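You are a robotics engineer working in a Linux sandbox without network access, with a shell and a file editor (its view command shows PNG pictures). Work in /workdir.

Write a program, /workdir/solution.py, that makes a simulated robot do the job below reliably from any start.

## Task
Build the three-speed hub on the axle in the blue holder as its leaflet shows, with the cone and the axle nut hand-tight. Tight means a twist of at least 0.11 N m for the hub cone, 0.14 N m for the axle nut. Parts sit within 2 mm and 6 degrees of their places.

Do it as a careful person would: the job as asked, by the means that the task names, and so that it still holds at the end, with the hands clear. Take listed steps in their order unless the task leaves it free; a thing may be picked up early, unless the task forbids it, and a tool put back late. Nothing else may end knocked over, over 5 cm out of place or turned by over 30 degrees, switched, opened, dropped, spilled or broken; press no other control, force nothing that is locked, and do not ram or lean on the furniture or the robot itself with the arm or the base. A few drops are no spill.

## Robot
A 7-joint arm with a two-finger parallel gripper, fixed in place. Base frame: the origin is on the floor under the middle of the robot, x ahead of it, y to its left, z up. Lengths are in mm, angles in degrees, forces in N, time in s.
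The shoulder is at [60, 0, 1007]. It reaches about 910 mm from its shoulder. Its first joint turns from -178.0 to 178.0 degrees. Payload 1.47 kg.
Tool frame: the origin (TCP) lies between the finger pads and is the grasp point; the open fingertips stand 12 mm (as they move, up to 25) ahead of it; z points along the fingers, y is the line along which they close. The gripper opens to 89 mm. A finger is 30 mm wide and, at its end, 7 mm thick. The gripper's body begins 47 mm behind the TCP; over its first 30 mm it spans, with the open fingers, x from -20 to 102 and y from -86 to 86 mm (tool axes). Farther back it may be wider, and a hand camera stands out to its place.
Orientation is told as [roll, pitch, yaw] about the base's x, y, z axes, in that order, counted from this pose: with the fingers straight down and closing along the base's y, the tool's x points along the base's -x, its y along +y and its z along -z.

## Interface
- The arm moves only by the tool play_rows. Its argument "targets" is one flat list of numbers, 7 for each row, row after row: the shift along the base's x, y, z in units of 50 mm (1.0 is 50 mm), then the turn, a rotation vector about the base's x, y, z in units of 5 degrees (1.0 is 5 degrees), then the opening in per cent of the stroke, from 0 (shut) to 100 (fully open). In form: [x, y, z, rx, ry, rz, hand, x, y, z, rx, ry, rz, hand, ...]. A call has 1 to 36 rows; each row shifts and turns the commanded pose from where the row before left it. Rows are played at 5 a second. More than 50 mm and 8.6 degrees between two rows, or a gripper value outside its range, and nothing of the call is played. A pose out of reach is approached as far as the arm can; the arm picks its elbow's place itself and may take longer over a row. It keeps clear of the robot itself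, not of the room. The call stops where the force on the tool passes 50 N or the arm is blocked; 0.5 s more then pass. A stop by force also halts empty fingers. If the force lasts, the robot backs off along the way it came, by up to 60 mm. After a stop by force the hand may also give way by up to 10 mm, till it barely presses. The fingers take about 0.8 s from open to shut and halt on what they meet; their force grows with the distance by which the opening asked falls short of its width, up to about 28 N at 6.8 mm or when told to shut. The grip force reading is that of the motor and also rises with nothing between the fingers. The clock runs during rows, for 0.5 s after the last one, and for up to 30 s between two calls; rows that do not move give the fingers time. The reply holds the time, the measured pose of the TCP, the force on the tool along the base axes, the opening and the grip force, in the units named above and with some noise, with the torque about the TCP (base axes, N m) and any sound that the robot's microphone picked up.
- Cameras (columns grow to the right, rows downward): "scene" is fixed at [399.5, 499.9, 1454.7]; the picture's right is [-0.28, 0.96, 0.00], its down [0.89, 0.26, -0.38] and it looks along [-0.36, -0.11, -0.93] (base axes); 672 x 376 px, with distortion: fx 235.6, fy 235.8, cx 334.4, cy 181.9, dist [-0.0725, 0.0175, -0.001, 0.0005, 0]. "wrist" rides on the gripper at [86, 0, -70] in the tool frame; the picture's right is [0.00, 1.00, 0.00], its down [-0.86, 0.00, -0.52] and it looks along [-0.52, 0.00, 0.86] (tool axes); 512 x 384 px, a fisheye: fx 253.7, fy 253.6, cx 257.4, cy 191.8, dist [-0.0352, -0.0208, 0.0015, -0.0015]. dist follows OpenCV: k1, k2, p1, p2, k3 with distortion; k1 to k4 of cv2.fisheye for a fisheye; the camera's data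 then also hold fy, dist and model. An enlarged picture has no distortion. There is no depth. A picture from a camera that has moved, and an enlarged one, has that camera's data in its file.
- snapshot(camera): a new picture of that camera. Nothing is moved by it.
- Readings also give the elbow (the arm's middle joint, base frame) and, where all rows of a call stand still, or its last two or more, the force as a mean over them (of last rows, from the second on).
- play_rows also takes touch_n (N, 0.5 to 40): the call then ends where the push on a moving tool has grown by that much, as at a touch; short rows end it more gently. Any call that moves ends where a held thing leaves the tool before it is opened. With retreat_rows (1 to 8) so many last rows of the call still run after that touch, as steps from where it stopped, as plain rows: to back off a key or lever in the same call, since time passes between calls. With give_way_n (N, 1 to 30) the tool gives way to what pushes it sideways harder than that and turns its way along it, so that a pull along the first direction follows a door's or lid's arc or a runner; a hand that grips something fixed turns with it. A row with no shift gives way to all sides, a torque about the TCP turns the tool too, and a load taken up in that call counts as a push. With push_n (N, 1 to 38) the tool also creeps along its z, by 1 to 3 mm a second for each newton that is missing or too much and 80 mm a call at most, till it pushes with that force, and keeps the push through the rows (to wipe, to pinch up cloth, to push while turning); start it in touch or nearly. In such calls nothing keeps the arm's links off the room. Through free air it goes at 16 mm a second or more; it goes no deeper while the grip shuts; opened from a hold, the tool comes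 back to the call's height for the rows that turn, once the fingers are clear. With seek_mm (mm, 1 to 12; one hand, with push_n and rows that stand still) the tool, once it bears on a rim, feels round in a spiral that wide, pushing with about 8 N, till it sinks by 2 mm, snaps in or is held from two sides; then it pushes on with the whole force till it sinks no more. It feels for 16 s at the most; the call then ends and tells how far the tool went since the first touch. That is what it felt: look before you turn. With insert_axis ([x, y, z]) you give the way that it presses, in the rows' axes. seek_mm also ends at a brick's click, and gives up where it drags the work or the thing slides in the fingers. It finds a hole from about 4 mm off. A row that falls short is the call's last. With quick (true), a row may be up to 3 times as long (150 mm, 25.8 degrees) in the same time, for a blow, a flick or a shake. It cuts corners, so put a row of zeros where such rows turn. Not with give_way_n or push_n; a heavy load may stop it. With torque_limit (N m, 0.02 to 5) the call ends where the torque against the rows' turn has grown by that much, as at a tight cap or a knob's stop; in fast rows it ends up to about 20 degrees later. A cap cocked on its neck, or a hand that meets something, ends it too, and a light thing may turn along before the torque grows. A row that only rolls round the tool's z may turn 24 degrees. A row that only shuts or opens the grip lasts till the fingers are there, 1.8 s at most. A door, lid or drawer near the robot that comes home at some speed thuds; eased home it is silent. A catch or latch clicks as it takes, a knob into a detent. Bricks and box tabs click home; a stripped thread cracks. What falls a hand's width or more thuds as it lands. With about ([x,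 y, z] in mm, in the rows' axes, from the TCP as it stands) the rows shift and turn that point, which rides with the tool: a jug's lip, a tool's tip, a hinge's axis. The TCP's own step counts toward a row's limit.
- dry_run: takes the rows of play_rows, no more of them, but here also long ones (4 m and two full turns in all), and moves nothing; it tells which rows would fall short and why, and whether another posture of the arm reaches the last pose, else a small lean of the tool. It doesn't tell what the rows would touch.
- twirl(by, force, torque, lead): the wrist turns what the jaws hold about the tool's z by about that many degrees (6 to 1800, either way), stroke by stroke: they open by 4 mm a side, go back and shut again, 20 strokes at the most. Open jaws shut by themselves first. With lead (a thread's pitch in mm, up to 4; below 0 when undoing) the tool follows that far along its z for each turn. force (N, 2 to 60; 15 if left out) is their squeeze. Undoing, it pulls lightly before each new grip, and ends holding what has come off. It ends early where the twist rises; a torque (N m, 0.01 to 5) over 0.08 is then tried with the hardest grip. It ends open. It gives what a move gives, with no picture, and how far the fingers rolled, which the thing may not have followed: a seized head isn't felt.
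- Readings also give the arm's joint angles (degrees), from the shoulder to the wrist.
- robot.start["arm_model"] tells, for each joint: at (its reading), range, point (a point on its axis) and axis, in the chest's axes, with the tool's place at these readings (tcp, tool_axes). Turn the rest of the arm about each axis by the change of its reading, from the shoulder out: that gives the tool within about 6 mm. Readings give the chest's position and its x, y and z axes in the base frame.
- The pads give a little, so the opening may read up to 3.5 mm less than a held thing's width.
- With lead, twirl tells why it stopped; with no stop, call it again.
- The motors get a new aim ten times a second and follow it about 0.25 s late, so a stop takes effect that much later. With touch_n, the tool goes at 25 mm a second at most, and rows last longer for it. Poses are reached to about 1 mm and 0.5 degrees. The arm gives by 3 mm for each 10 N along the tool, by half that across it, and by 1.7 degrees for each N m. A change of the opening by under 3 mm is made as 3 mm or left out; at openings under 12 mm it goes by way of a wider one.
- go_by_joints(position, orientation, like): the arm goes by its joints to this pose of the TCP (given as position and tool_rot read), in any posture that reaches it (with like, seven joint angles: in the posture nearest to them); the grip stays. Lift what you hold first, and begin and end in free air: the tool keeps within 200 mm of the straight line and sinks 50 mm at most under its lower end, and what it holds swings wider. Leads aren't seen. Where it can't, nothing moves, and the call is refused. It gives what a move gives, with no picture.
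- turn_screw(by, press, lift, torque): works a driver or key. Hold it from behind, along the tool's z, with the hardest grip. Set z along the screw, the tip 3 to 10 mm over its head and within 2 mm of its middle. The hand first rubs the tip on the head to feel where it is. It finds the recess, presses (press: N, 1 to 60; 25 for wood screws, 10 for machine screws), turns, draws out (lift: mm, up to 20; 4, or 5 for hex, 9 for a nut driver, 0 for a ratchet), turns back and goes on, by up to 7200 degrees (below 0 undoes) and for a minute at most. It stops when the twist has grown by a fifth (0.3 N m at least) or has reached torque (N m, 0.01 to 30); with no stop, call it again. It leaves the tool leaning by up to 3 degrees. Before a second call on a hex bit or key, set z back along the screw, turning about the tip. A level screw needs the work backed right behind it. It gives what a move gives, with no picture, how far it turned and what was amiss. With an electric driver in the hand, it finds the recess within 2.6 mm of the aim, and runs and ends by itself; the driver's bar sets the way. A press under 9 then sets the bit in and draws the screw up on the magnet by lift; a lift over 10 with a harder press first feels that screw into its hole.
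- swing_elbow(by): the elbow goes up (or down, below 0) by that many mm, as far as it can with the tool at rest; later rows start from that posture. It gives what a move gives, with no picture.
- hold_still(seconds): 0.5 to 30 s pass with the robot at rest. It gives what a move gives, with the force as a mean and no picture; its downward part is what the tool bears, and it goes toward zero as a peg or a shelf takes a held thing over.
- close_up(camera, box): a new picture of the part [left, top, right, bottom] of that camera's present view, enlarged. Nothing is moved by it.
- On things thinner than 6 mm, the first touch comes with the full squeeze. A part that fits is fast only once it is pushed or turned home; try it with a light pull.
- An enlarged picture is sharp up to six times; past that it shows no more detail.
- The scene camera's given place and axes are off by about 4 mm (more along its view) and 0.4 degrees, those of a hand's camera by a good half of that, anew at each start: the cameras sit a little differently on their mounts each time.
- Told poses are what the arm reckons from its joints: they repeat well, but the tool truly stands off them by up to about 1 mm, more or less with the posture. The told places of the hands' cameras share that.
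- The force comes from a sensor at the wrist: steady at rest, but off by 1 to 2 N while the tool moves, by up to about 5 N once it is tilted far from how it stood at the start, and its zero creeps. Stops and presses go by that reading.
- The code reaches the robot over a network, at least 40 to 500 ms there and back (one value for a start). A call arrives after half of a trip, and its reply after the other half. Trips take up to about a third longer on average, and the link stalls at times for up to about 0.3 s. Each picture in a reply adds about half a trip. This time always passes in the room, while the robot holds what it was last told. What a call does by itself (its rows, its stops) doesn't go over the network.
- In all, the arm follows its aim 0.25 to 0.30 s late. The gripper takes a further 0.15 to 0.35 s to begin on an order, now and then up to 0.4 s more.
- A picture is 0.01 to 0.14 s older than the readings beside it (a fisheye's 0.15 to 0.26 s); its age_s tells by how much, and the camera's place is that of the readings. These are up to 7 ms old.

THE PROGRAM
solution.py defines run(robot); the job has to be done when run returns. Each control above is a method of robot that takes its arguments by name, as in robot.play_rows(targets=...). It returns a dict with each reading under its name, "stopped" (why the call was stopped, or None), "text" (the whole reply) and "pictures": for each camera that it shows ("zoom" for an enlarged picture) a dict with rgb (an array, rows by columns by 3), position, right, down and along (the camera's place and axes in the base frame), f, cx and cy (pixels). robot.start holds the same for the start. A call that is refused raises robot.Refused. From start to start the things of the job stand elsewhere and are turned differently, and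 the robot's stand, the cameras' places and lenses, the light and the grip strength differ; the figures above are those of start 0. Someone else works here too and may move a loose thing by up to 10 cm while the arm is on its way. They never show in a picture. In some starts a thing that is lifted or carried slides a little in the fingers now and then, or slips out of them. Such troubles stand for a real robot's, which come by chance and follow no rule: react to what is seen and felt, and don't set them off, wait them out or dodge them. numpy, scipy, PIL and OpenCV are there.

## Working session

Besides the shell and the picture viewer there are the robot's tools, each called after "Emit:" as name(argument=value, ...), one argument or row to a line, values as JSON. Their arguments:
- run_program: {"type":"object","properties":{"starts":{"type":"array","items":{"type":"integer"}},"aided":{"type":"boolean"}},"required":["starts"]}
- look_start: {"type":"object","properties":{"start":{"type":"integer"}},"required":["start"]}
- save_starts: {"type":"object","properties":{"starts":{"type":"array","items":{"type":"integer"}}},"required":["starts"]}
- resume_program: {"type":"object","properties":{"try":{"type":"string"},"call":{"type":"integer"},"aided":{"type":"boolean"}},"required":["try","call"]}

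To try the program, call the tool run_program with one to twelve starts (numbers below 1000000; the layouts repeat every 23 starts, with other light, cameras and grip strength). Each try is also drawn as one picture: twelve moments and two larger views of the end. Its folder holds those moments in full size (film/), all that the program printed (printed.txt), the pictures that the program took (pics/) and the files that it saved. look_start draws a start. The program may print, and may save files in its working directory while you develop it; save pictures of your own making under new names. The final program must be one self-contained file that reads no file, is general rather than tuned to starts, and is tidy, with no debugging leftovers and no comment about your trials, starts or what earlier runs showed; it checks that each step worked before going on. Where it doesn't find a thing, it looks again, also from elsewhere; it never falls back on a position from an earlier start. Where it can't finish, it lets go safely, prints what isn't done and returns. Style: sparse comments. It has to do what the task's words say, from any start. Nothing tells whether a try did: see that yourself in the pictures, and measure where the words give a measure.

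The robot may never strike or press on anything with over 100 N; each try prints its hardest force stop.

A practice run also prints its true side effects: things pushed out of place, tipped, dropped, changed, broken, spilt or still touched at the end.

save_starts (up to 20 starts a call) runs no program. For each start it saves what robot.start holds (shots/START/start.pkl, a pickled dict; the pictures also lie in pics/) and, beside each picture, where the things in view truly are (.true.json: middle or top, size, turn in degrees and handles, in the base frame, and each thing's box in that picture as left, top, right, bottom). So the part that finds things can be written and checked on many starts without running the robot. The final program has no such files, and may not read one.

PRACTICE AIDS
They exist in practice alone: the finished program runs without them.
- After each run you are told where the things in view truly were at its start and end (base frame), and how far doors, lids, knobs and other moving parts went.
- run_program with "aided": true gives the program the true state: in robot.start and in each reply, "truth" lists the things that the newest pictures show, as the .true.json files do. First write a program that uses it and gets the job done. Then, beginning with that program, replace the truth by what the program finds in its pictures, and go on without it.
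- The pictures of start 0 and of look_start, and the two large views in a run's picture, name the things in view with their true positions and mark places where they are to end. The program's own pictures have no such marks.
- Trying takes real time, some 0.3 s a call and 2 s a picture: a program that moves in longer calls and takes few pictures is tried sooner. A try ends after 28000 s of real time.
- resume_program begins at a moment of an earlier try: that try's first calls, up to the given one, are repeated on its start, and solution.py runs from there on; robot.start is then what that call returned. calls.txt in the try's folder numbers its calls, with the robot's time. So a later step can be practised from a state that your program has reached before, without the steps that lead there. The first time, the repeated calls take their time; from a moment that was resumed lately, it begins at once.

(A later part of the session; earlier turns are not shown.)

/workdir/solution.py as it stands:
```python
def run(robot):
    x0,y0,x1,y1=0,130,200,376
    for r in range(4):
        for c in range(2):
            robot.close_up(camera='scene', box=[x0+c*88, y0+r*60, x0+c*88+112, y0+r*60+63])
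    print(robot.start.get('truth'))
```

Emit:
run_program(
  starts=[4],
  aided=true,
)

```text
start 4: the program ran to its end; ended at 2 s after 8 calls; force stops 0; side effects: none; picture: runs/004_start4/film.png
truly, at the start (base frame, mm): small ball cage middle [45.0, 554.0, 761.0], turned -46.0 degrees; sprocket driver middle [239.0, 766.0, 753.0], turned 48.0 degrees; large ball cage middle [113.0, 720.0, 743.0], turned 104.0 degrees; ball ring middle [384.0, 352.0, 747.0], turned -158.0 degrees; clutch sleeve middle [323.0, 270.0, 745.0], turned -44.0 degrees; sliding clutch middle [231.0, 550.0, 744.0], turned -9.0 degrees; planet carrier middle [207.0, 654.0, 751.0], turned 53.0 degrees; sun gear middle [97.0, 655.0, 744.0], turned 72.0 degrees; planet gear middle [429.0, 525.0, 744.0], turned -112.0 degrees; planet gear middle [513.0, 209.0, 744.0], turned 151.0 degrees; planet gear middle [269.0, 583.0, 744.0], turned 78.0 degrees; gear ring middle [300.0, 420.0, 746.0], turned -175.0 degrees; carrier cover middle [682.0, 415.0, 745.0], turned -73.0 degrees; thrust washer middle [109.0, 488.0, 760.0], turned -46.0 degrees; hub shell middle [480.0, 429.0, 774.0], turned -85.0 degrees; small ball cage middle [77.0, 521.0, 761.0], turned -46.0 degrees
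truly, at the end (base frame, mm): small ball cage middle [45.0, 554.0, 761.0], turned -46.0 degrees; sprocket driver middle [239.0, 766.0, 753.0], turned 48.0 degrees; large ball cage middle [113.0, 720.0, 743.0], turned 104.0 degrees; ball ring middle [384.0, 352.0, 747.0], turned -158.0 degrees; clutch sleeve middle [323.0, 270.0, 745.0], turned -44.0 degrees; sliding clutch middle [231.0, 550.0, 744.0], turned -9.0 degrees; planet carrier middle [207.0, 654.0, 751.0], turned 53.0 degrees; sun gear middle [97.0, 655.0, 744.0], turned 72.0 degrees; planet gear middle [429.0, 525.0, 744.0], turned -112.0 degrees; planet gear middle [513.0, 209.0, 744.0], turned 151.0 degrees; planet gear middle [269.0, 583.0, 744.0], turned 78.0 degrees; gear ring middle [300.0, 420.0, 746.0], turned -175.0 degrees; carrier cover middle [682.0, 415.0, 745.0], turned -73.0 degrees; thrust washer middle [109.0, 488.0, 760.0], turned -46.0 degrees; hub shell middle [480.0, 429.0, 774.0], turned -85.0 degrees; small ball cage middle [77.0, 521.0, 761.0], turned -46.0 degrees
[{'name': 'small ball cage', 'centre': [45.0, 554.0, 761.0], 'size': [25.0, 25.0, 5.0], 'yaw': -46.0, 'tilt': 0, 'foot_top_z': [759.0, 764.0]}, {'name': 'sprocket driver', 'centre': [239.0, 766.0, 753.0], 'size': [74.0, 74.0, 26.0], 'yaw': 48.0, 'tilt': 0, 'foot_top_z': [740.0, 766.0]}, {'name': 'large ball cage', 'centre': [113.0, 720.0, 743.0], 'size': [44.0, 44.0, 6.0], 'yaw': 104.0, 'tilt': 0, 'foot_top_z': [740.0, 746.0]}, {'name': 'ball ring', 'centre': [384.0, 352.0, 747.0], 'size': [58.0, 58.0, 15.0], 'yaw': -158.0, 'tilt': 0, 'foot_top_z': [740.0, 755.0]}, {'name': 'clutch sleeve', 'centre': [323.0, 270.0, 745.0], 'size': [15.0, 15.0, 11.0], 'yaw': -44.0, 'tilt': 0, 'foot_top_z': [740.0, 751.0]}, {'name': 'sliding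 clutch', 'centre': [231.0, 550.0, 744.0], 'size': [34.0, 34.0, 8.0], 'yaw': -9.0, 'tilt': 0, 'foot_top_z': [740.0, 748.0]}, {'name': 'planet carrier', 'centre': [207.0, 654.0, 751.0], 'size': [50.0, 50.0, 22.0], 'yaw': 53.0, 'tilt': 0, 'foot_top_z': [740.0, 762.0]}, {'name': 'sun gear', 'centre': [97.0, 655.0, 744.0], 'size': [15.0, 15.0, 9.0], 'yaw': 72.0, 'tilt': 0, 'foot_top_z': [740.0, 749.0]}, {'name': 'planet gear', 'centre': [429.0, 525.0, 744.0], 'size': [14.0, 14.0, 9.0], 'yaw': -112.0, 'tilt': 0, 'foot_top_z': [740.0, 749.0]}, {'name': 'planet gear', 'centre': [513.0, 209.0, 744.0], 'size': [14.0, 14.0, 9.0], 'yaw': 151.0, 'tilt': 0, 'foot_top_z': [740.0, 749.0]}, {'name': 'planet gear', 'centre': [269.0, 583.0, 744.0], 'size': [14.0, 14.0, 9.0], 'yaw': 78.0, 'tilt': 0, 'foot_top_z': [740.0, 749.0]}, {'name': 'gear ring', 'centre': [300.0, 420.0, 746.0], 'size': [50.0, 50.0, 12.0], 'yaw': -175.0, 'tilt': 0, 'foot_top_z': [740.0, 752.0]}, {'name': 'carrier cover', 'centre': [682.0, 415.0, 745.0], 'size': [41.0, 41.0, 11.0], 'yaw': -73.0, 'tilt': 0, 'foot_top_z': [740.0, 751.0]}, {'name': 'thrust washer', 'centre': [109.0, 488.0, 760.0], 'size': [22.0, 22.0, 3.0], 'yaw': -46.0, 'tilt': 0, 'foot_top_z': [759.0, 761.0]}, {'name': 'hub shell', 'centre': [480.0, 429.0, 774.0], 'size': [73.0, 73.0, 67.0], 'yaw': -85.0, 'tilt': 0, 'foot_top_z': [740.0, 807.0]}, {'name': 'small ball cage', 'centre': [77.0, 521.0, 761.0], 'size': [25.0, 25.0, 5.0], 'yaw': -46.0, 'tilt': 0, 'foot_top_z': [759.0, 764.0]}]
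```

```bash
cd /workdir; ls -R runs/004_start4; cat runs/004_start4/calls.txt; cat runs/004_start4/pics/*zoom*.json | head -c 800; python3 -c "
import cv2,glob
for f in sorted(glob.glob('runs/004_start4/pics/*.png')+glob.glob('runs/004_start4/film/*')): print(f,cv2.imread(f).shape)"
```

```text
runs/004_start4:
calls.txt
film
film.png
pics
printed.txt
solution.py

runs/004_start4/film:
00_0s.png
01_0s.png
02_0s.png
03_0s.png
04_0s.png
05_0s.png
06_2s.png
07_2s.png
08_2s.png
09_2s.png
10_2s.png
11_2s.png

runs/004_start4/pics:
000_scene.json
000_scene.png
000_wrist.json
000_wrist.png
001_zoom.json
001_zoom.png
002_zoom.json
002_zoom.png
003_zoom.json
003_zoom.png
004_zoom.json
004_zoom.png
005_zoom.json
005_zoom.png
006_zoom.json
006_zoom.png
007_zoom.json
007_zoom.png
008_zoom.json
008_zoom.png
1 0.1 s close_up
2 0.4 s close_up
3 0.7 s close_up
4 0.9 s close_up
5 1.2 s close_up
6 1.5 s close_up
7 1.8 s close_up
8 2.0 s close_up
{"position": [50.1, 499.7, 1454.7], "right": [-0.9289, -0.3703, 0.0], "down": [-0.3547, 0.8898, -0.2873], "along": [0.1064, -0.2669, -0.9578], "f": 1558.7, "cx": 1882.2, "cy": 301.1, "age_s": 0.089}{"position": [50.1, 499.7, 1454.7], "right": [-0.9289, -0.3703, 0.0], "down": [-0.3547, 0.8898, -0.2873], "along": [0.1064, -0.2669, -0.9578], "f": 1640.6, "cx": 1423.4, "cy": 305.3, "age_s": 0.094}{"position": [50.1, 499.7, 1454.7], "right": [-0.9289, -0.3703, 0.0], "down": [-0.3547, 0.8898, -0.2873], "along": [0.1064, -0.2669, -0.9578], "f": 1550.0, "cx": 1875.0, "cy": -33.9, "age_s": 0.098}{"position": [50.1, 499.7, 1454.7], "right": [-0.9289, -0.3703, 0.0], "down": [-0.3547, 0.8898, -0.2873], "along": [0.1064, -0.2669, -0.9578], "f": 1630.9, "cx": 1419.0, "cy": -39.3, "age_s": 0.046}{"positiruns/004_start4/film/00_0s.png (400, 640, 3)
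runs/004_start4/film/01_0s.png (400, 640, 3)
runs/004_start4/film/02_0s.png (400, 640, 3)
runs/004_start4/film/03_0s.png (400, 640, 3)
runs/004_start4/film/04_0s.png (400, 640, 3)
runs/004_start4/film/05_0s.png (400, 640, 3)
runs/004_start4/film/06_2s.png (400, 640, 3)
runs/004_start4/film/07_2s.png (400, 640, 3)
runs/004_start4/film/08_2s.png (400, 640, 3)
runs/004_start4/film/09_2s.png (400, 640, 3)
runs/004_start4/film/10_2s.png (400, 640, 3)
runs/004_start4/film/11_2s.png (400, 640, 3)
runs/004_start4/pics/000_scene.png (376, 672, 3)
runs/004_start4/pics/000_wrist.png (384, 512, 3)
runs/004_start4/pics/001_zoom.png (378, 672, 3)
runs/004_start4/pics/002_zoom.png (378, 672, 3)
runs/004_start4/pics/003_zoom.png (378, 672, 3)
runs/004_start4/pics/004_zoom.png (378, 672, 3)
runs/004_start4/pics/005_zoom.png (378, 672, 3)
runs/004_start4/pics/006_zoom.png (378, 672, 3)
runs/004_start4/pics/007_zoom.png (378, 672, 3)
runs/004_start4/pics/008_zoom.png (378, 672, 3)
```

View /workdir/runs/004_start4/film.png

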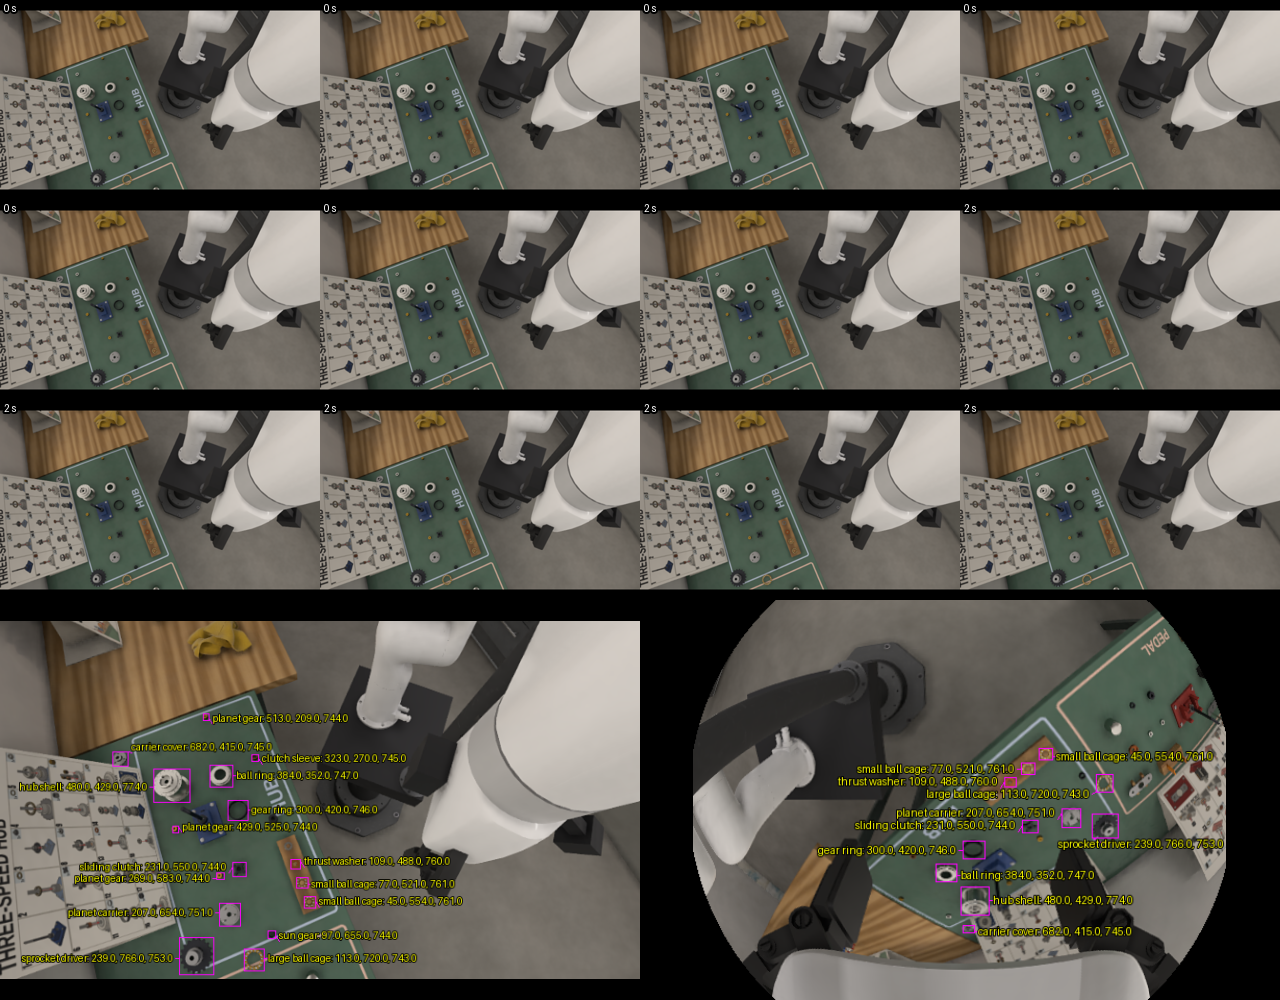

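```bash
cd /workdir; python3 -c "
import cv2,glob,numpy as np
f=sorted(glob.glob('runs/004_start4/pics/*zoom.png'))
im=[cv2.imread(x) for x in f]
m=np.vstack([np.hstack(im[2*r:2*r+2]) for r in range(4)])
cv2.imwrite('/tmp/leaf.png',cv2.rotate(m,cv2.ROTATE_90_CLOCKWISE))"
```

```text
(no output)
```

View /tmp/leaf.png

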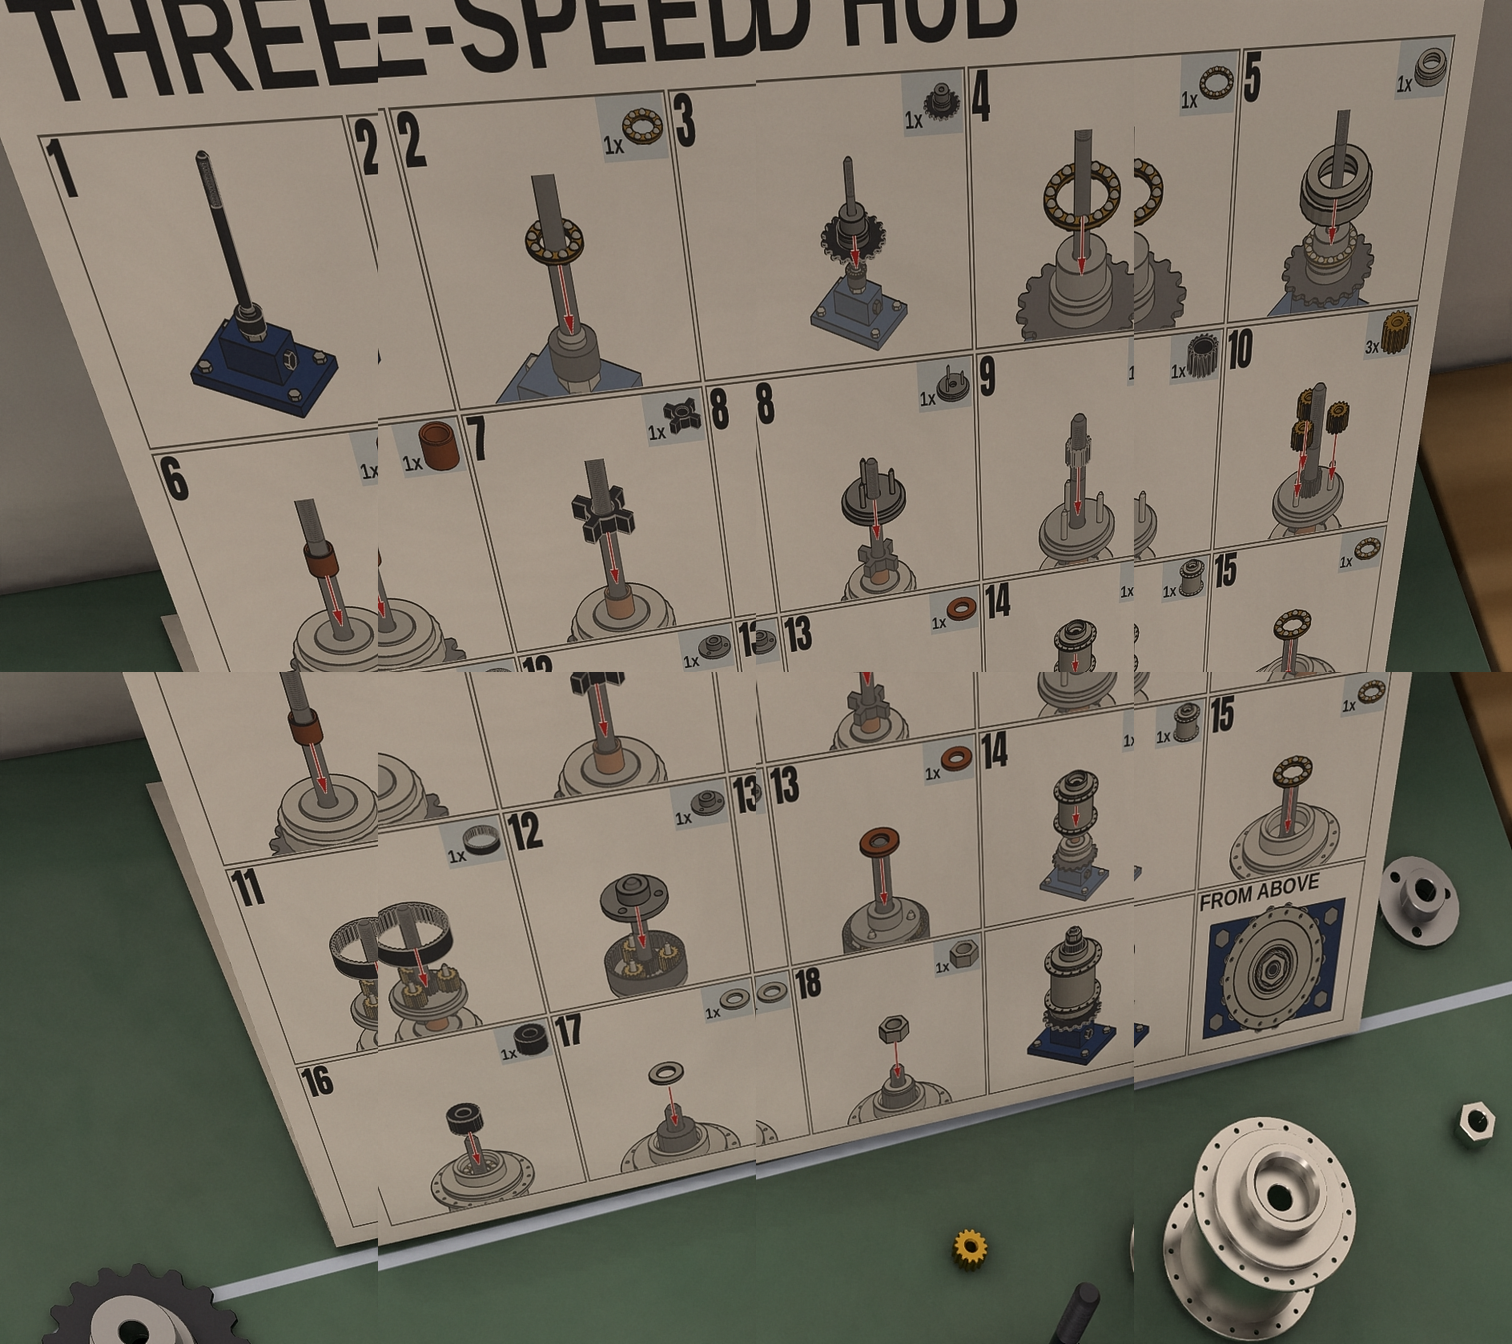

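```bash
mkdir -p /workdir/dev; cd /workdir
cat > dev/x0.py <<'E'
import numpy as np, time
from scipy.spatial.transform import Rotation as Rot
R0=np.diag([-1.,1,-1])
def rot(rpy): return Rot.from_euler('xyz',rpy,degrees=True).as_matrix()@R0
def tool(yaw,tilt=0): return Rot.from_euler('ZY',[yaw,-tilt],degrees=True).as_matrix()@R0
class A:
    def __init__(s,robot):
        s.r=robot; s.last=robot.start; s.p=np.array(robot.start['position'],float); s.R=rot(robot.start['tool_rot']); s.h=100
    def move(s,p,R=None,h=None,step=40,rest=0,**kw):
        R=s.R if R is None else R
        if h is not None: s.h=h
        d=np.array(p,float)-s.p; w=Rot.from_matrix(R@s.R.T).as_rotvec(degrees=True)
        n=int(max(1,np.ceil(np.linalg.norm(d)/step),np.ceil(np.linalg.norm(w)/8)))
        rows=[*(d/n/50),*(w/n/5),s.h]*n+[0,0,0,0,0,0,s.h]*rest
        s.last=s.r.play_rows(targets=[float(v) for v in rows],**kw)
        s.p=np.array(p,float); s.R=R
        return s.last
    def zoom(s,P,half=42):
        c=s.p+s.R@np.array([86,0,-70.]); ax=s.R@np.array([[0,1,0],[-.856,0,-.517],[-.517,0,.856]]).T
        v=ax.T@(np.array(P)-c); th=np.arctan2(np.hypot(v[0],v[1]),v[2]); r=253.7*th*(1-.0352*th**2-.0208*th**4)
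        u=257.4+r*v[0]/np.hypot(v[0],v[1]); w=191.8+r*v[1]/np.hypot(v[0],v[1])
        return s.r.close_up(camera='wrist',box=[int(u-half),int(w-half*.75),int(u+half),int(w+half*.75)])
    def view(s,P,dist,yaw,tilt):
        R=tool(yaw,tilt); al=R@np.array([-.517,0.001,.856])
        return s.move(np.array(P)-al*dist-R@np.array([86,0,-70.]),R,rest=2)
E
cat dev/x0.py > solution.py; cat >> solution.py <<'E'
def run(robot):
    a=A(robot)
    T={}
    def note(r):
        for t in r.get('truth',[]): T[(t['name'],tuple(t['centre']))]=t
    note(robot.start)
    t0=time.time()
    r=a.move([450,200,1050],tool(0)); print(r['text'], list(r), list(r['pictures']), time.time()-t0)
    r=robot.snapshot(camera='wrist'); note(r); print(r['text'], time.time()-t0)
    for b in [[0,40,256,232],[256,40,512,232],[128,100,384,292]]:
        r=robot.close_up(camera='wrist',box=b); note(r)
    print(r['text'])
    for k,t in T.items(): print(t)
E
```

```text
(no output)
```

Emit:
run_program(
  starts=[6],
  aided=true,
)

```text
start 6: the program ran to its end; ended at 4 s after 5 calls; force stops 0; side effects: none; picture: runs/005_start6/film.png
truly, at the start (base frame, mm): small ball cage middle [362.0, 403.0, 761.0], turned -94.0 degrees; sprocket driver middle [494.0, 493.0, 753.0], turned 12.0 degrees; large ball cage middle [386.0, 193.0, 743.0], turned -82.0 degrees; ball ring middle [539.0, 315.0, 747.0], turned 139.0 degrees; clutch sleeve middle [483.0, 54.0, 745.0], turned 73.0 degrees; sliding clutch middle [636.0, 466.0, 744.0], turned -93.0 degrees; planet carrier middle [385.0, 478.0, 751.0], turned 64.0 degrees; sun gear middle [619.0, 271.0, 744.0], turned -4.0 degrees; planet gear middle [465.0, 121.0, 744.0], turned -59.0 degrees; planet gear middle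 [459.0, 219.0, 744.0], turned -132.0 degrees; planet gear middle [332.0, 104.0, 744.0], turned -125.0 degrees; gear ring middle [468.0, -28.0, 746.0], turned 75.0 degrees; carrier cover middle [408.0, 103.0, 745.0], turned -130.0 degrees; thrust washer middle [355.0, 311.0, 760.0], turned -94.0 degrees; hub shell middle [576.0, -72.0, 774.0], turned -136.0 degrees; small ball cage middle [358.0, 357.0, 761.0], turned -94.0 degrees
truly, at the end (base frame, mm): small ball cage middle [362.0, 403.0, 761.0], turned -94.0 degrees; sprocket driver middle [494.0, 493.0, 753.0], turned 12.0 degrees; large ball cage middle [386.0, 193.0, 743.0], turned -82.0 degrees; ball ring middle [539.0, 315.0, 747.0], turned 139.0 degrees; clutch sleeve middle [483.0, 54.0, 745.0], turned 73.0 degrees; sliding clutch middle [636.0, 466.0, 744.0], turned -93.0 degrees; planet carrier middle [385.0, 478.0, 751.0], turned 64.0 degrees; sun gear middle [619.0, 271.0, 744.0], turned -4.0 degrees; planet gear middle [465.0, 121.0, 744.0], turned -59.0 degrees; planet gear middle [459.0, 219.0, 744.0], turned -132.0 degrees; planet gear middle [332.0, 104.0, 744.0], turned -125.0 degrees; gear ring middle [468.0, -28.0, 746.0], turned 75.0 degrees; carrier cover middle [408.0, 103.0, 745.0], turned -130.0 degrees; thrust washer middle [355.0, 311.0, 760.0], turned -94.0 degrees; hub shell middle [576.0, -72.0, 774.0], turned -136.0 degrees; small ball cage middle [358.0, 357.0, 761.0], turned -94.0 degrees
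orque', 'grip_width', 'grip_force', 'joint angles', 'elbow', "joints allow a turn about the tool's z of", 'chest position', 'chest axes', 'truth', 'pictures'] [] 0.7268385887145996
taken 1.7325429916381836
1.67 times; it has an f, cx and cy of its own
{'name': 'small ball cage', 'centre': [362.0, 403.0, 761.0], 'size': [25.0, 25.0, 5.0], 'yaw': -94.0, 'tilt': 0, 'foot_top_z': [759.0, 764.0]}
{'name': 'sprocket driver', 'centre': [494.0, 493.0, 753.0], 'size': [74.0, 74.0, 26.0], 'yaw': 12.0, 'tilt': 0, 'foot_top_z': [740.0, 766.0]}
{'name': 'large ball cage', 'centre': [386.0, 193.0, 743.0], 'size': [44.0, 44.0, 6.0], 'yaw': -82.0, 'tilt': 0, 'foot_top_z': [740.0, 746.0]}
{'name': 'ball ring', 'centre': [539.0, 315.0, 747.0], 'size': [58.0, 58.0, 15.0], 'yaw': 139.0, 'tilt': 0, 'foot_top_z': [740.0, 755.0]}
{'name': 'clutch sleeve', 'centre': [483.0, 54.0, 745.0], 'size': [15.0, 15.0, 11.0], 'yaw': 73.0, 'tilt': 0, 'foot_top_z': [740.0, 751.0]}
{'name': 'sliding clutch', 'centre': [636.0, 466.0, 744.0], 'size': [34.0, 34.0, 8.0], 'yaw': -93.0, 'tilt': 0, 'foot_top_z': [740.0, 748.0]}
{'name': 'planet carrier', 'centre': [385.0, 478.0, 751.0], 'size': [50.0, 50.0, 22.0], 'yaw': 64.0, 'tilt': 0, 'foot_top_z': [740.0, 762.0]}
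{'name': 'sun gear', 'centre': [619.0, 271.0, 744.0], 'size': [15.0, 15.0, 9.0], 'yaw': -4.0, 'tilt': 0, 'foot_top_z': [740.0, 749.0]}
{'name': 'planet gear', 'centre': [465.0, 121.0, 744.0], 'size': [14.0, 14.0, 9.0], 'yaw': -59.0, 'tilt': 0, 'foot_top_z': [740.0, 749.0]}
{'name': 'planet gear', 'centre': [459.0, 219.0, 744.0], 'size': [14.0, 14.0, 9.0], 'yaw': -132.0, 'tilt': 0, 'foot_top_z': [740.0, 749.0]}
{'name': 'planet gear', 'centre': [332.0, 104.0, 744.0], 'size': [14.0, 14.0, 9.0], 'yaw': -125.0, 'tilt': 0, 'foot_top_z': [740.0, 749.0]}
{'name': 'gear ring', 'centre': [468.0, -28.0, 746.0], 'size': [50.0, 50.0, 12.0], 'yaw': 75.0, 'tilt': 0, 'foot_top_z': [740.0, 752.0]}
{'name': 'carrier cover', 'centre': [408.0, 103.0, 745.0], 'size': [41.0, 41.0, 11.0], 'yaw': -130.0, 'tilt': 0, 'foot_top_z': [740.0, 751.0]}
{'name': 'thrust washer', 'centre': [355.0, 311.0, 760.0], 'size': [22.0, 22.0, 3.0], 'yaw': -94.0, 'tilt': 0, 'foot_top_z': [759.0, 761.0]}
{'name': 'hub shell', 'centre': [576.0, -72.0, 774.0], 'size': [73.0, 73.0, 67.0], 'yaw': -136.0, 'tilt': 0, 'foot_top_z': [740.0, 807.0]}
{'name': 'small ball cage', 'centre': [358.0, 357.0, 761.0], 'size': [25.0, 25.0, 5.0], 'yaw': -94.0, 'tilt': 0, 'foot_top_z': [759.0, 764.0]}
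```

```bash
cd /workdir; head -20 runs/005_start6/printed.txt | cut -c1-400; cat runs/005_start6/calls.txt; ls runs/005_start6/pics; cat runs/005_start6/pics/00[34]_zoom.json; python3 -c "
import cv2,glob,numpy as np
f=sorted(glob.glob('runs/005_start6/pics/*zoom.png'))
im=[cv2.imread(x) for x in f]+[cv2.imread(sorted(glob.glob('runs/005_start6/pics/*wrist.png'))[-1])]
print([i.shape for i in im])
im=[cv2.resize(i,(512,384)) for i in im]
cv2.imwrite('/tmp/a.png',np.vstack([np.hstack(im[:2]),np.hstack(im[2:])]))"
```

```text
time: 2.0
position: [451.1, 197.7, 1050.0]
tool_rot: [-0.2, 0.3, -0.1]
force: [0.4, -0.1, 0.8]
ft_torque: [-0.01, 0.05, 0.01]
grip_width: 88.8
grip_force: 0.1
joint angles: [98.4, -19.1, -62.0, 111.1, -17.1, 79.0, -138.7]
elbow: [115.9, -65.0, 1292.0]
joints allow a turn about the tool's z of: [320.0, -70.0]
chest position: [0.1, -0.3, 1007.0]
chest axes: [[1.0, 0.0, -0.0001], [0.0, 1.0, 0.0001], [0.0001, -0.0001, 1.0]] ['stopped', 'text', 'time', 'position', 'tool_rot', 'force', 'ft_torque', 'grip_width', 'grip_force', 'joint angles', 'elbow', "joints allow a turn about the tool's z of", 'chest position', 'chest axes', 'truth', 'pictures'] [] 0.7268385887145996
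taken 1.7325429916381836
1.67 times; it has an f, cx and cy of its own
{'name': 'small ball cage', 'centre': [362.0, 403.0, 761.0], 'size': [25.0, 25.0, 5.0], 'yaw': -94.0, 'tilt': 0, 'foot_top_z': [759.0, 764.0]}
{'name': 'sprocket driver', 'centre': [494.0, 493.0, 753.0], 'size': [74.0, 74.0, 26.0], 'yaw': 12.0, 'tilt': 0, 'foot_top_z': [740.0, 766.0]}
{'name': 'large ball cage', 'centre': [386.0, 193.0, 743.0], 'size': [44.0, 44.0, 6.0], 'yaw': -82.0, 'tilt': 0, 'foot_top_z': [740.0, 746.0]}
{'name': 'ball ring', 'centre': [539.0, 315.0, 747.0], 'size': [58.0, 58.0, 15.0], 'yaw': 139.0, 'tilt': 0, 'foot_top_z': [740.0, 755.0]}
{'name': 'clutch sleeve', 'centre': [483.0, 54.0, 745.0], 'size': [15.0, 15.0, 11.0], 'yaw': 73.0, 'tilt': 0, 'foot_top_z': [740.0, 751.0]}
{'name': 'sliding clutch', 'centre': [636.0, 466.0, 744.0], 'size': [34.0, 34.0, 8.0], 'yaw': -93.0, 'tilt': 0, 'foot_top_z': [740.0, 748.0]}
1 2.0 s play_rows
2 2.4 s snapshot
3 2.9 s close_up
4 3.5 s close_up
5 4.1 s close_up
000_scene.json
000_scene.png
000_wrist.json
000_wrist.png
002_wrist.json
002_wrist.png
003_zoom.json
003_zoom.png
004_zoom.json
004_zoom.png
005_zoom.json
005_zoom.png
{"position": [365.0, 199.5, 1120.9], "right": [-0.0015, 1.0, -0.0018], "down": [0.8571, 0.0022, 0.5152], "along": [0.5152, -0.0007, -0.8571], "f": 208.4, "cx": 446.8, "cy": 446.8, "age_s": 0.256}{"position": [365.0, 199.4, 1121.0], "right": [-0.0015, 1.0, -0.0017], "down": [0.8571, 0.0021, 0.5152], "along": [0.5152, -0.0007, -0.8571], "f": 209.2, "cx": 63.3, "cy": 448.4, "age_s": 0.235}[(512, 512, 3), (512, 512, 3), (512, 512, 3), (384, 512, 3)]
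```

View /tmp/a.png

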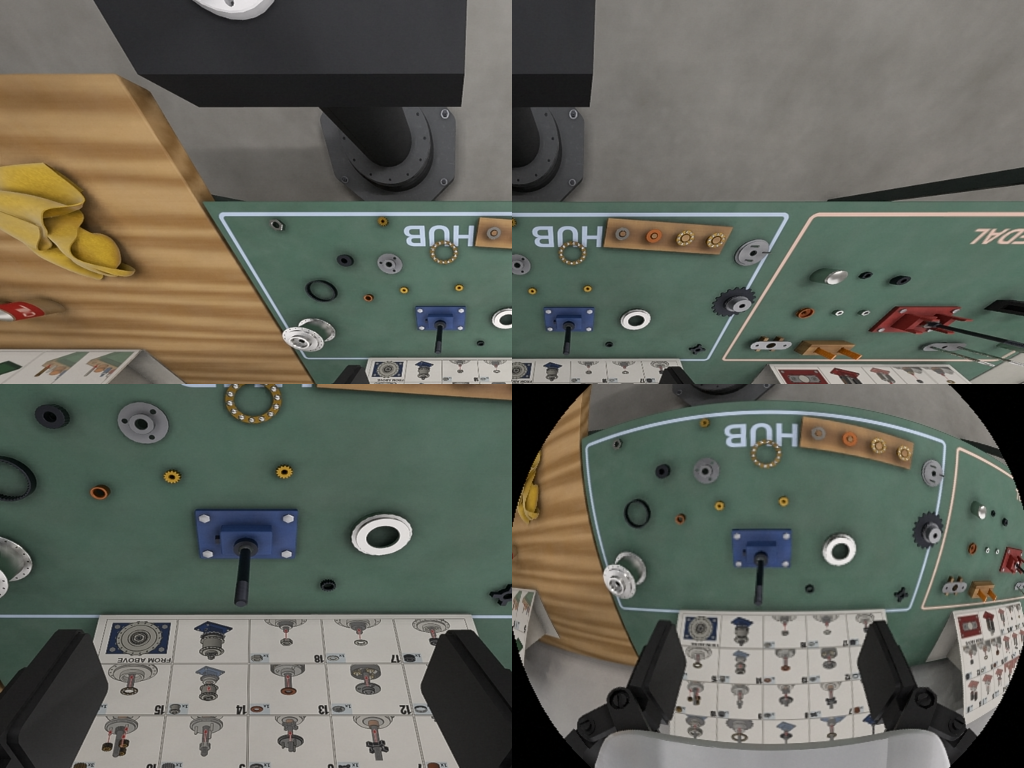

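```bash
cd /workdir; cat > dev/cam.py <<'E'
import json, cv2, numpy as np
def load(f):
    c=json.load(open(f.replace('.png','.json'))); c['rgb']=cv2.imread(f)[:,:,::-1].copy()
    for k in ['position','right','down','along']: c[k]=np.array(c[k],float)
    return c
def ray(c,u,v):
    return c['right']*(u-c['cx'])/c['f']+c['down']*(v-c['cy'])/c['f']+c['along']
def hit(c,u,v,z):
    d=ray(c,u,v); return c['position']+d*(z-c['position'][2])/d[2]
def proj(c,P):
    d=np.asarray(P,float)-c['position']; z=d@c['along']
    return np.stack([c['cx']+c['f']*(d@c['right'])/z,c['cy']+c['f']*(d@c['down'])/z],-1)
def montage(ims,n,f,size=None):
    if size: ims=[cv2.resize(i,(size,int(size*i.shape[0]/i.shape[1])),interpolation=cv2.INTER_AREA) for i in ims]
    h=max(i.shape[0] for i in ims); w=max(i.shape[1] for i in ims)
    M=np.zeros((h*((len(ims)+n-1)//n),w*n,3),np.uint8)
    for k,i in enumerate(ims): M[k//n*h:k//n*h+i.shape[0],k%n*w:k%n*w+i.shape[1]]=i
    cv2.imwrite(f,M[:,:,::-1])
E
cd dev; python3 -c "
from cam import *
c=load('../runs/005_start6/pics/005_zoom.png')
for u,v,z in [(203,135,752),(289,135,752),(207,169,752),(286,169,752),(50,30,755)]: print(hit(c,u,v*512/384,z))
c=load('../runs/005_start6/pics/003_zoom.png')
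print(hit(c,277,225*512/384,746))
"; cd ..
cat dev/x0.py > solution.py; cat >> solution.py <<'E'
def run(robot):
    a=A(robot)
    P=[(t['centre'],t['size'][0]) for t in robot.start['truth']]
    P=[p for i,p in enumerate(P) if i not in (9,10,15)]+[([352,265,760],20),([403,25,747],23),([337,-44,744],20)]
    P.sort(key=lambda p:(p[0][0]<420,p[0][1]))
    a.move([450,200,1050],tool(0))
    def up(): a.move([a.p[0],a.p[1],1020])
    def go(p,dist,yaw,tilt):
        up()
        R=tool(yaw,tilt); al=R@np.array([-.517,0.001,.856]); q=np.array(p)-al*dist-R@np.array([86,0,-70.])
        a.move([q[0],q[1],max(q[2],1020)],R); a.move(q,R,rest=3)
    go([535,187,840],230,0,45)
    for z in (765,800,835,870,905): a.zoom([535,187,z])
    for p,s in P:
        d=200 if s<60 else 240
        yaw=0 if p[0]>420 else 80
        if abs(p[0]-619)<2: yaw=-40
        go(p,d,yaw,28); a.zoom(p,max(30,s*.8*254/d))
        go(p,d,yaw,0); a.zoom(p,max(30,s*.8*254/d))
    up()
E
```

```text
[515.39680752 146.87764017 752.        ]
[515.21886661 226.56207985 752.        ]
[563.01064245 147.63505117 752.        ]
[562.81894384 225.39435888 752.        ]
[398.11558605  35.91607947 755.        ]
[338.1314543  -51.86820029 746.        ]
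```

Emit:
run_program(
  starts=[6],
  aided=true,
)

```text
start 6: the program ran to its end; ended at 236 s after 138 calls; force stops 0; side effects: none; picture: runs/006_start6/film.png
truly, at the start (base frame, mm): small ball cage middle [362.0, 403.0, 761.0], turned -94.0 degrees; sprocket driver middle [494.0, 493.0, 753.0], turned 12.0 degrees; large ball cage middle [386.0, 193.0, 743.0], turned -82.0 degrees; ball ring middle [539.0, 315.0, 747.0], turned 139.0 degrees; clutch sleeve middle [483.0, 54.0, 745.0], turned 73.0 degrees; sliding clutch middle [636.0, 466.0, 744.0], turned -93.0 degrees; planet carrier middle [385.0, 478.0, 751.0], turned 64.0 degrees; sun gear middle [619.0, 271.0, 744.0], turned -4.0 degrees; planet gear middle [465.0, 121.0, 744.0], turned -59.0 degrees; planet gear middle [459.0, 219.0, 744.0], turned -132.0 degrees; planet gear middle [332.0, 104.0, 744.0], turned -125.0 degrees; gear ring middle [468.0, -28.0, 746.0], turned 75.0 degrees; carrier cover middle [408.0, 103.0, 745.0], turned -130.0 degrees; thrust washer middle [355.0, 311.0, 760.0], turned -94.0 degrees; hub shell middle [576.0, -72.0, 774.0], turned -136.0 degrees; small ball cage middle [358.0, 357.0, 761.0], turned -94.0 degrees
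truly, at the end (base frame, mm): small ball cage middle [362.0, 403.0, 761.0], turned -94.0 degrees; sprocket driver middle [494.0, 493.0, 753.0], turned 12.0 degrees; large ball cage middle [386.0, 193.0, 743.0], turned -82.0 degrees; ball ring middle [539.0, 315.0, 747.0], turned 139.0 degrees; clutch sleeve middle [483.0, 54.0, 745.0], turned 73.0 degrees; sliding clutch middle [636.0, 466.0, 744.0], turned -93.0 degrees; planet carrier middle [385.0, 478.0, 751.0], turned 64.0 degrees; sun gear middle [619.0, 271.0, 744.0], turned -4.0 degrees; planet gear middle [465.0, 121.0, 744.0], turned -59.0 degrees; planet gear middle [459.0, 219.0, 744.0], turned -132.0 degrees; planet gear middle [332.0, 104.0, 744.0], turned -125.0 degrees; gear ring middle [468.0, -28.0, 746.0], turned 75.0 degrees; carrier cover middle [408.0, 103.0, 745.0], turned -130.0 degrees; thrust washer middle [355.0, 311.0, 760.0], turned -94.0 degrees; hub shell middle [576.0, -72.0, 774.0], turned -136.0 degrees; small ball cage middle [358.0, 357.0, 761.0], turned -94.0 degrees
```

```bash
cd /workdir/dev; python3 -c "
from cam import *
import glob
f=sorted(glob.glob('../runs/006_start6/pics/*zoom.png'))
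C=[load(x) for x in f]
print([(x[-12:-9],c['rgb'].shape[:2],c['f']) for x,c in zip(f,C)])
montage([c['rgb'][::-1,::-1] for c in C[5::2]],6,'/tmp/a.png',340)
montage([c['rgb'][::-1,::-1] for c in C[6::2]],6,'/tmp/b.png',340)
montage([c['rgb'][::-1,::-1] for c in C[:5]],5,'/tmp/c.png',400)
"
```

```text
[('006', (512, 512), 1431.8), ('007', (512, 512), 1484.5), ('008', (512, 512), 1518.6), ('009', (512, 512), 1494.1), ('010', (512, 512), 1434.0), ('015', (512, 512), 1011.3), ('021', (512, 512), 1011.3), ('026', (512, 512), 1243.4), ('031', (512, 512), 1243.4), ('036', (512, 512), 1910.0), ('041', (512, 512), 1910.0), ('046', (512, 512), 1910.0), ('051', (512, 512), 1910.0), ('056', (512, 512), 1910.0), ('061', (512, 512), 1910.0), ('066', (512, 512), 1066.0), ('071', (512, 512), 1066.0), ('076', (512, 512), 1863.9), ('081', (512, 512), 1863.9), ('086', (512, 512), 1001.4), ('092', (512, 512), 1001.4), ('097', (512, 512), 1910.0), ('102', (512, 512), 1910.0), ('106', (512, 512), 1910.0), ('111', (512, 512), 1910.0), ('116', (512, 512), 1523.6), ('121', (512, 512), 1523.6), ('125', (512, 512), 1416.4), ('130', (512, 512), 1416.4), ('135', (512, 512), 1910.0), ('139', (512, 512), 1910.0), ('144', (512, 512), 1910.0), ('149', (512, 512), 1910.0), ('153', (512, 512), 1910.0), ('158', (512, 512), 1910.0), ('162', (512, 512), 1243.4), ('167', (512, 512), 1243.4)]
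```

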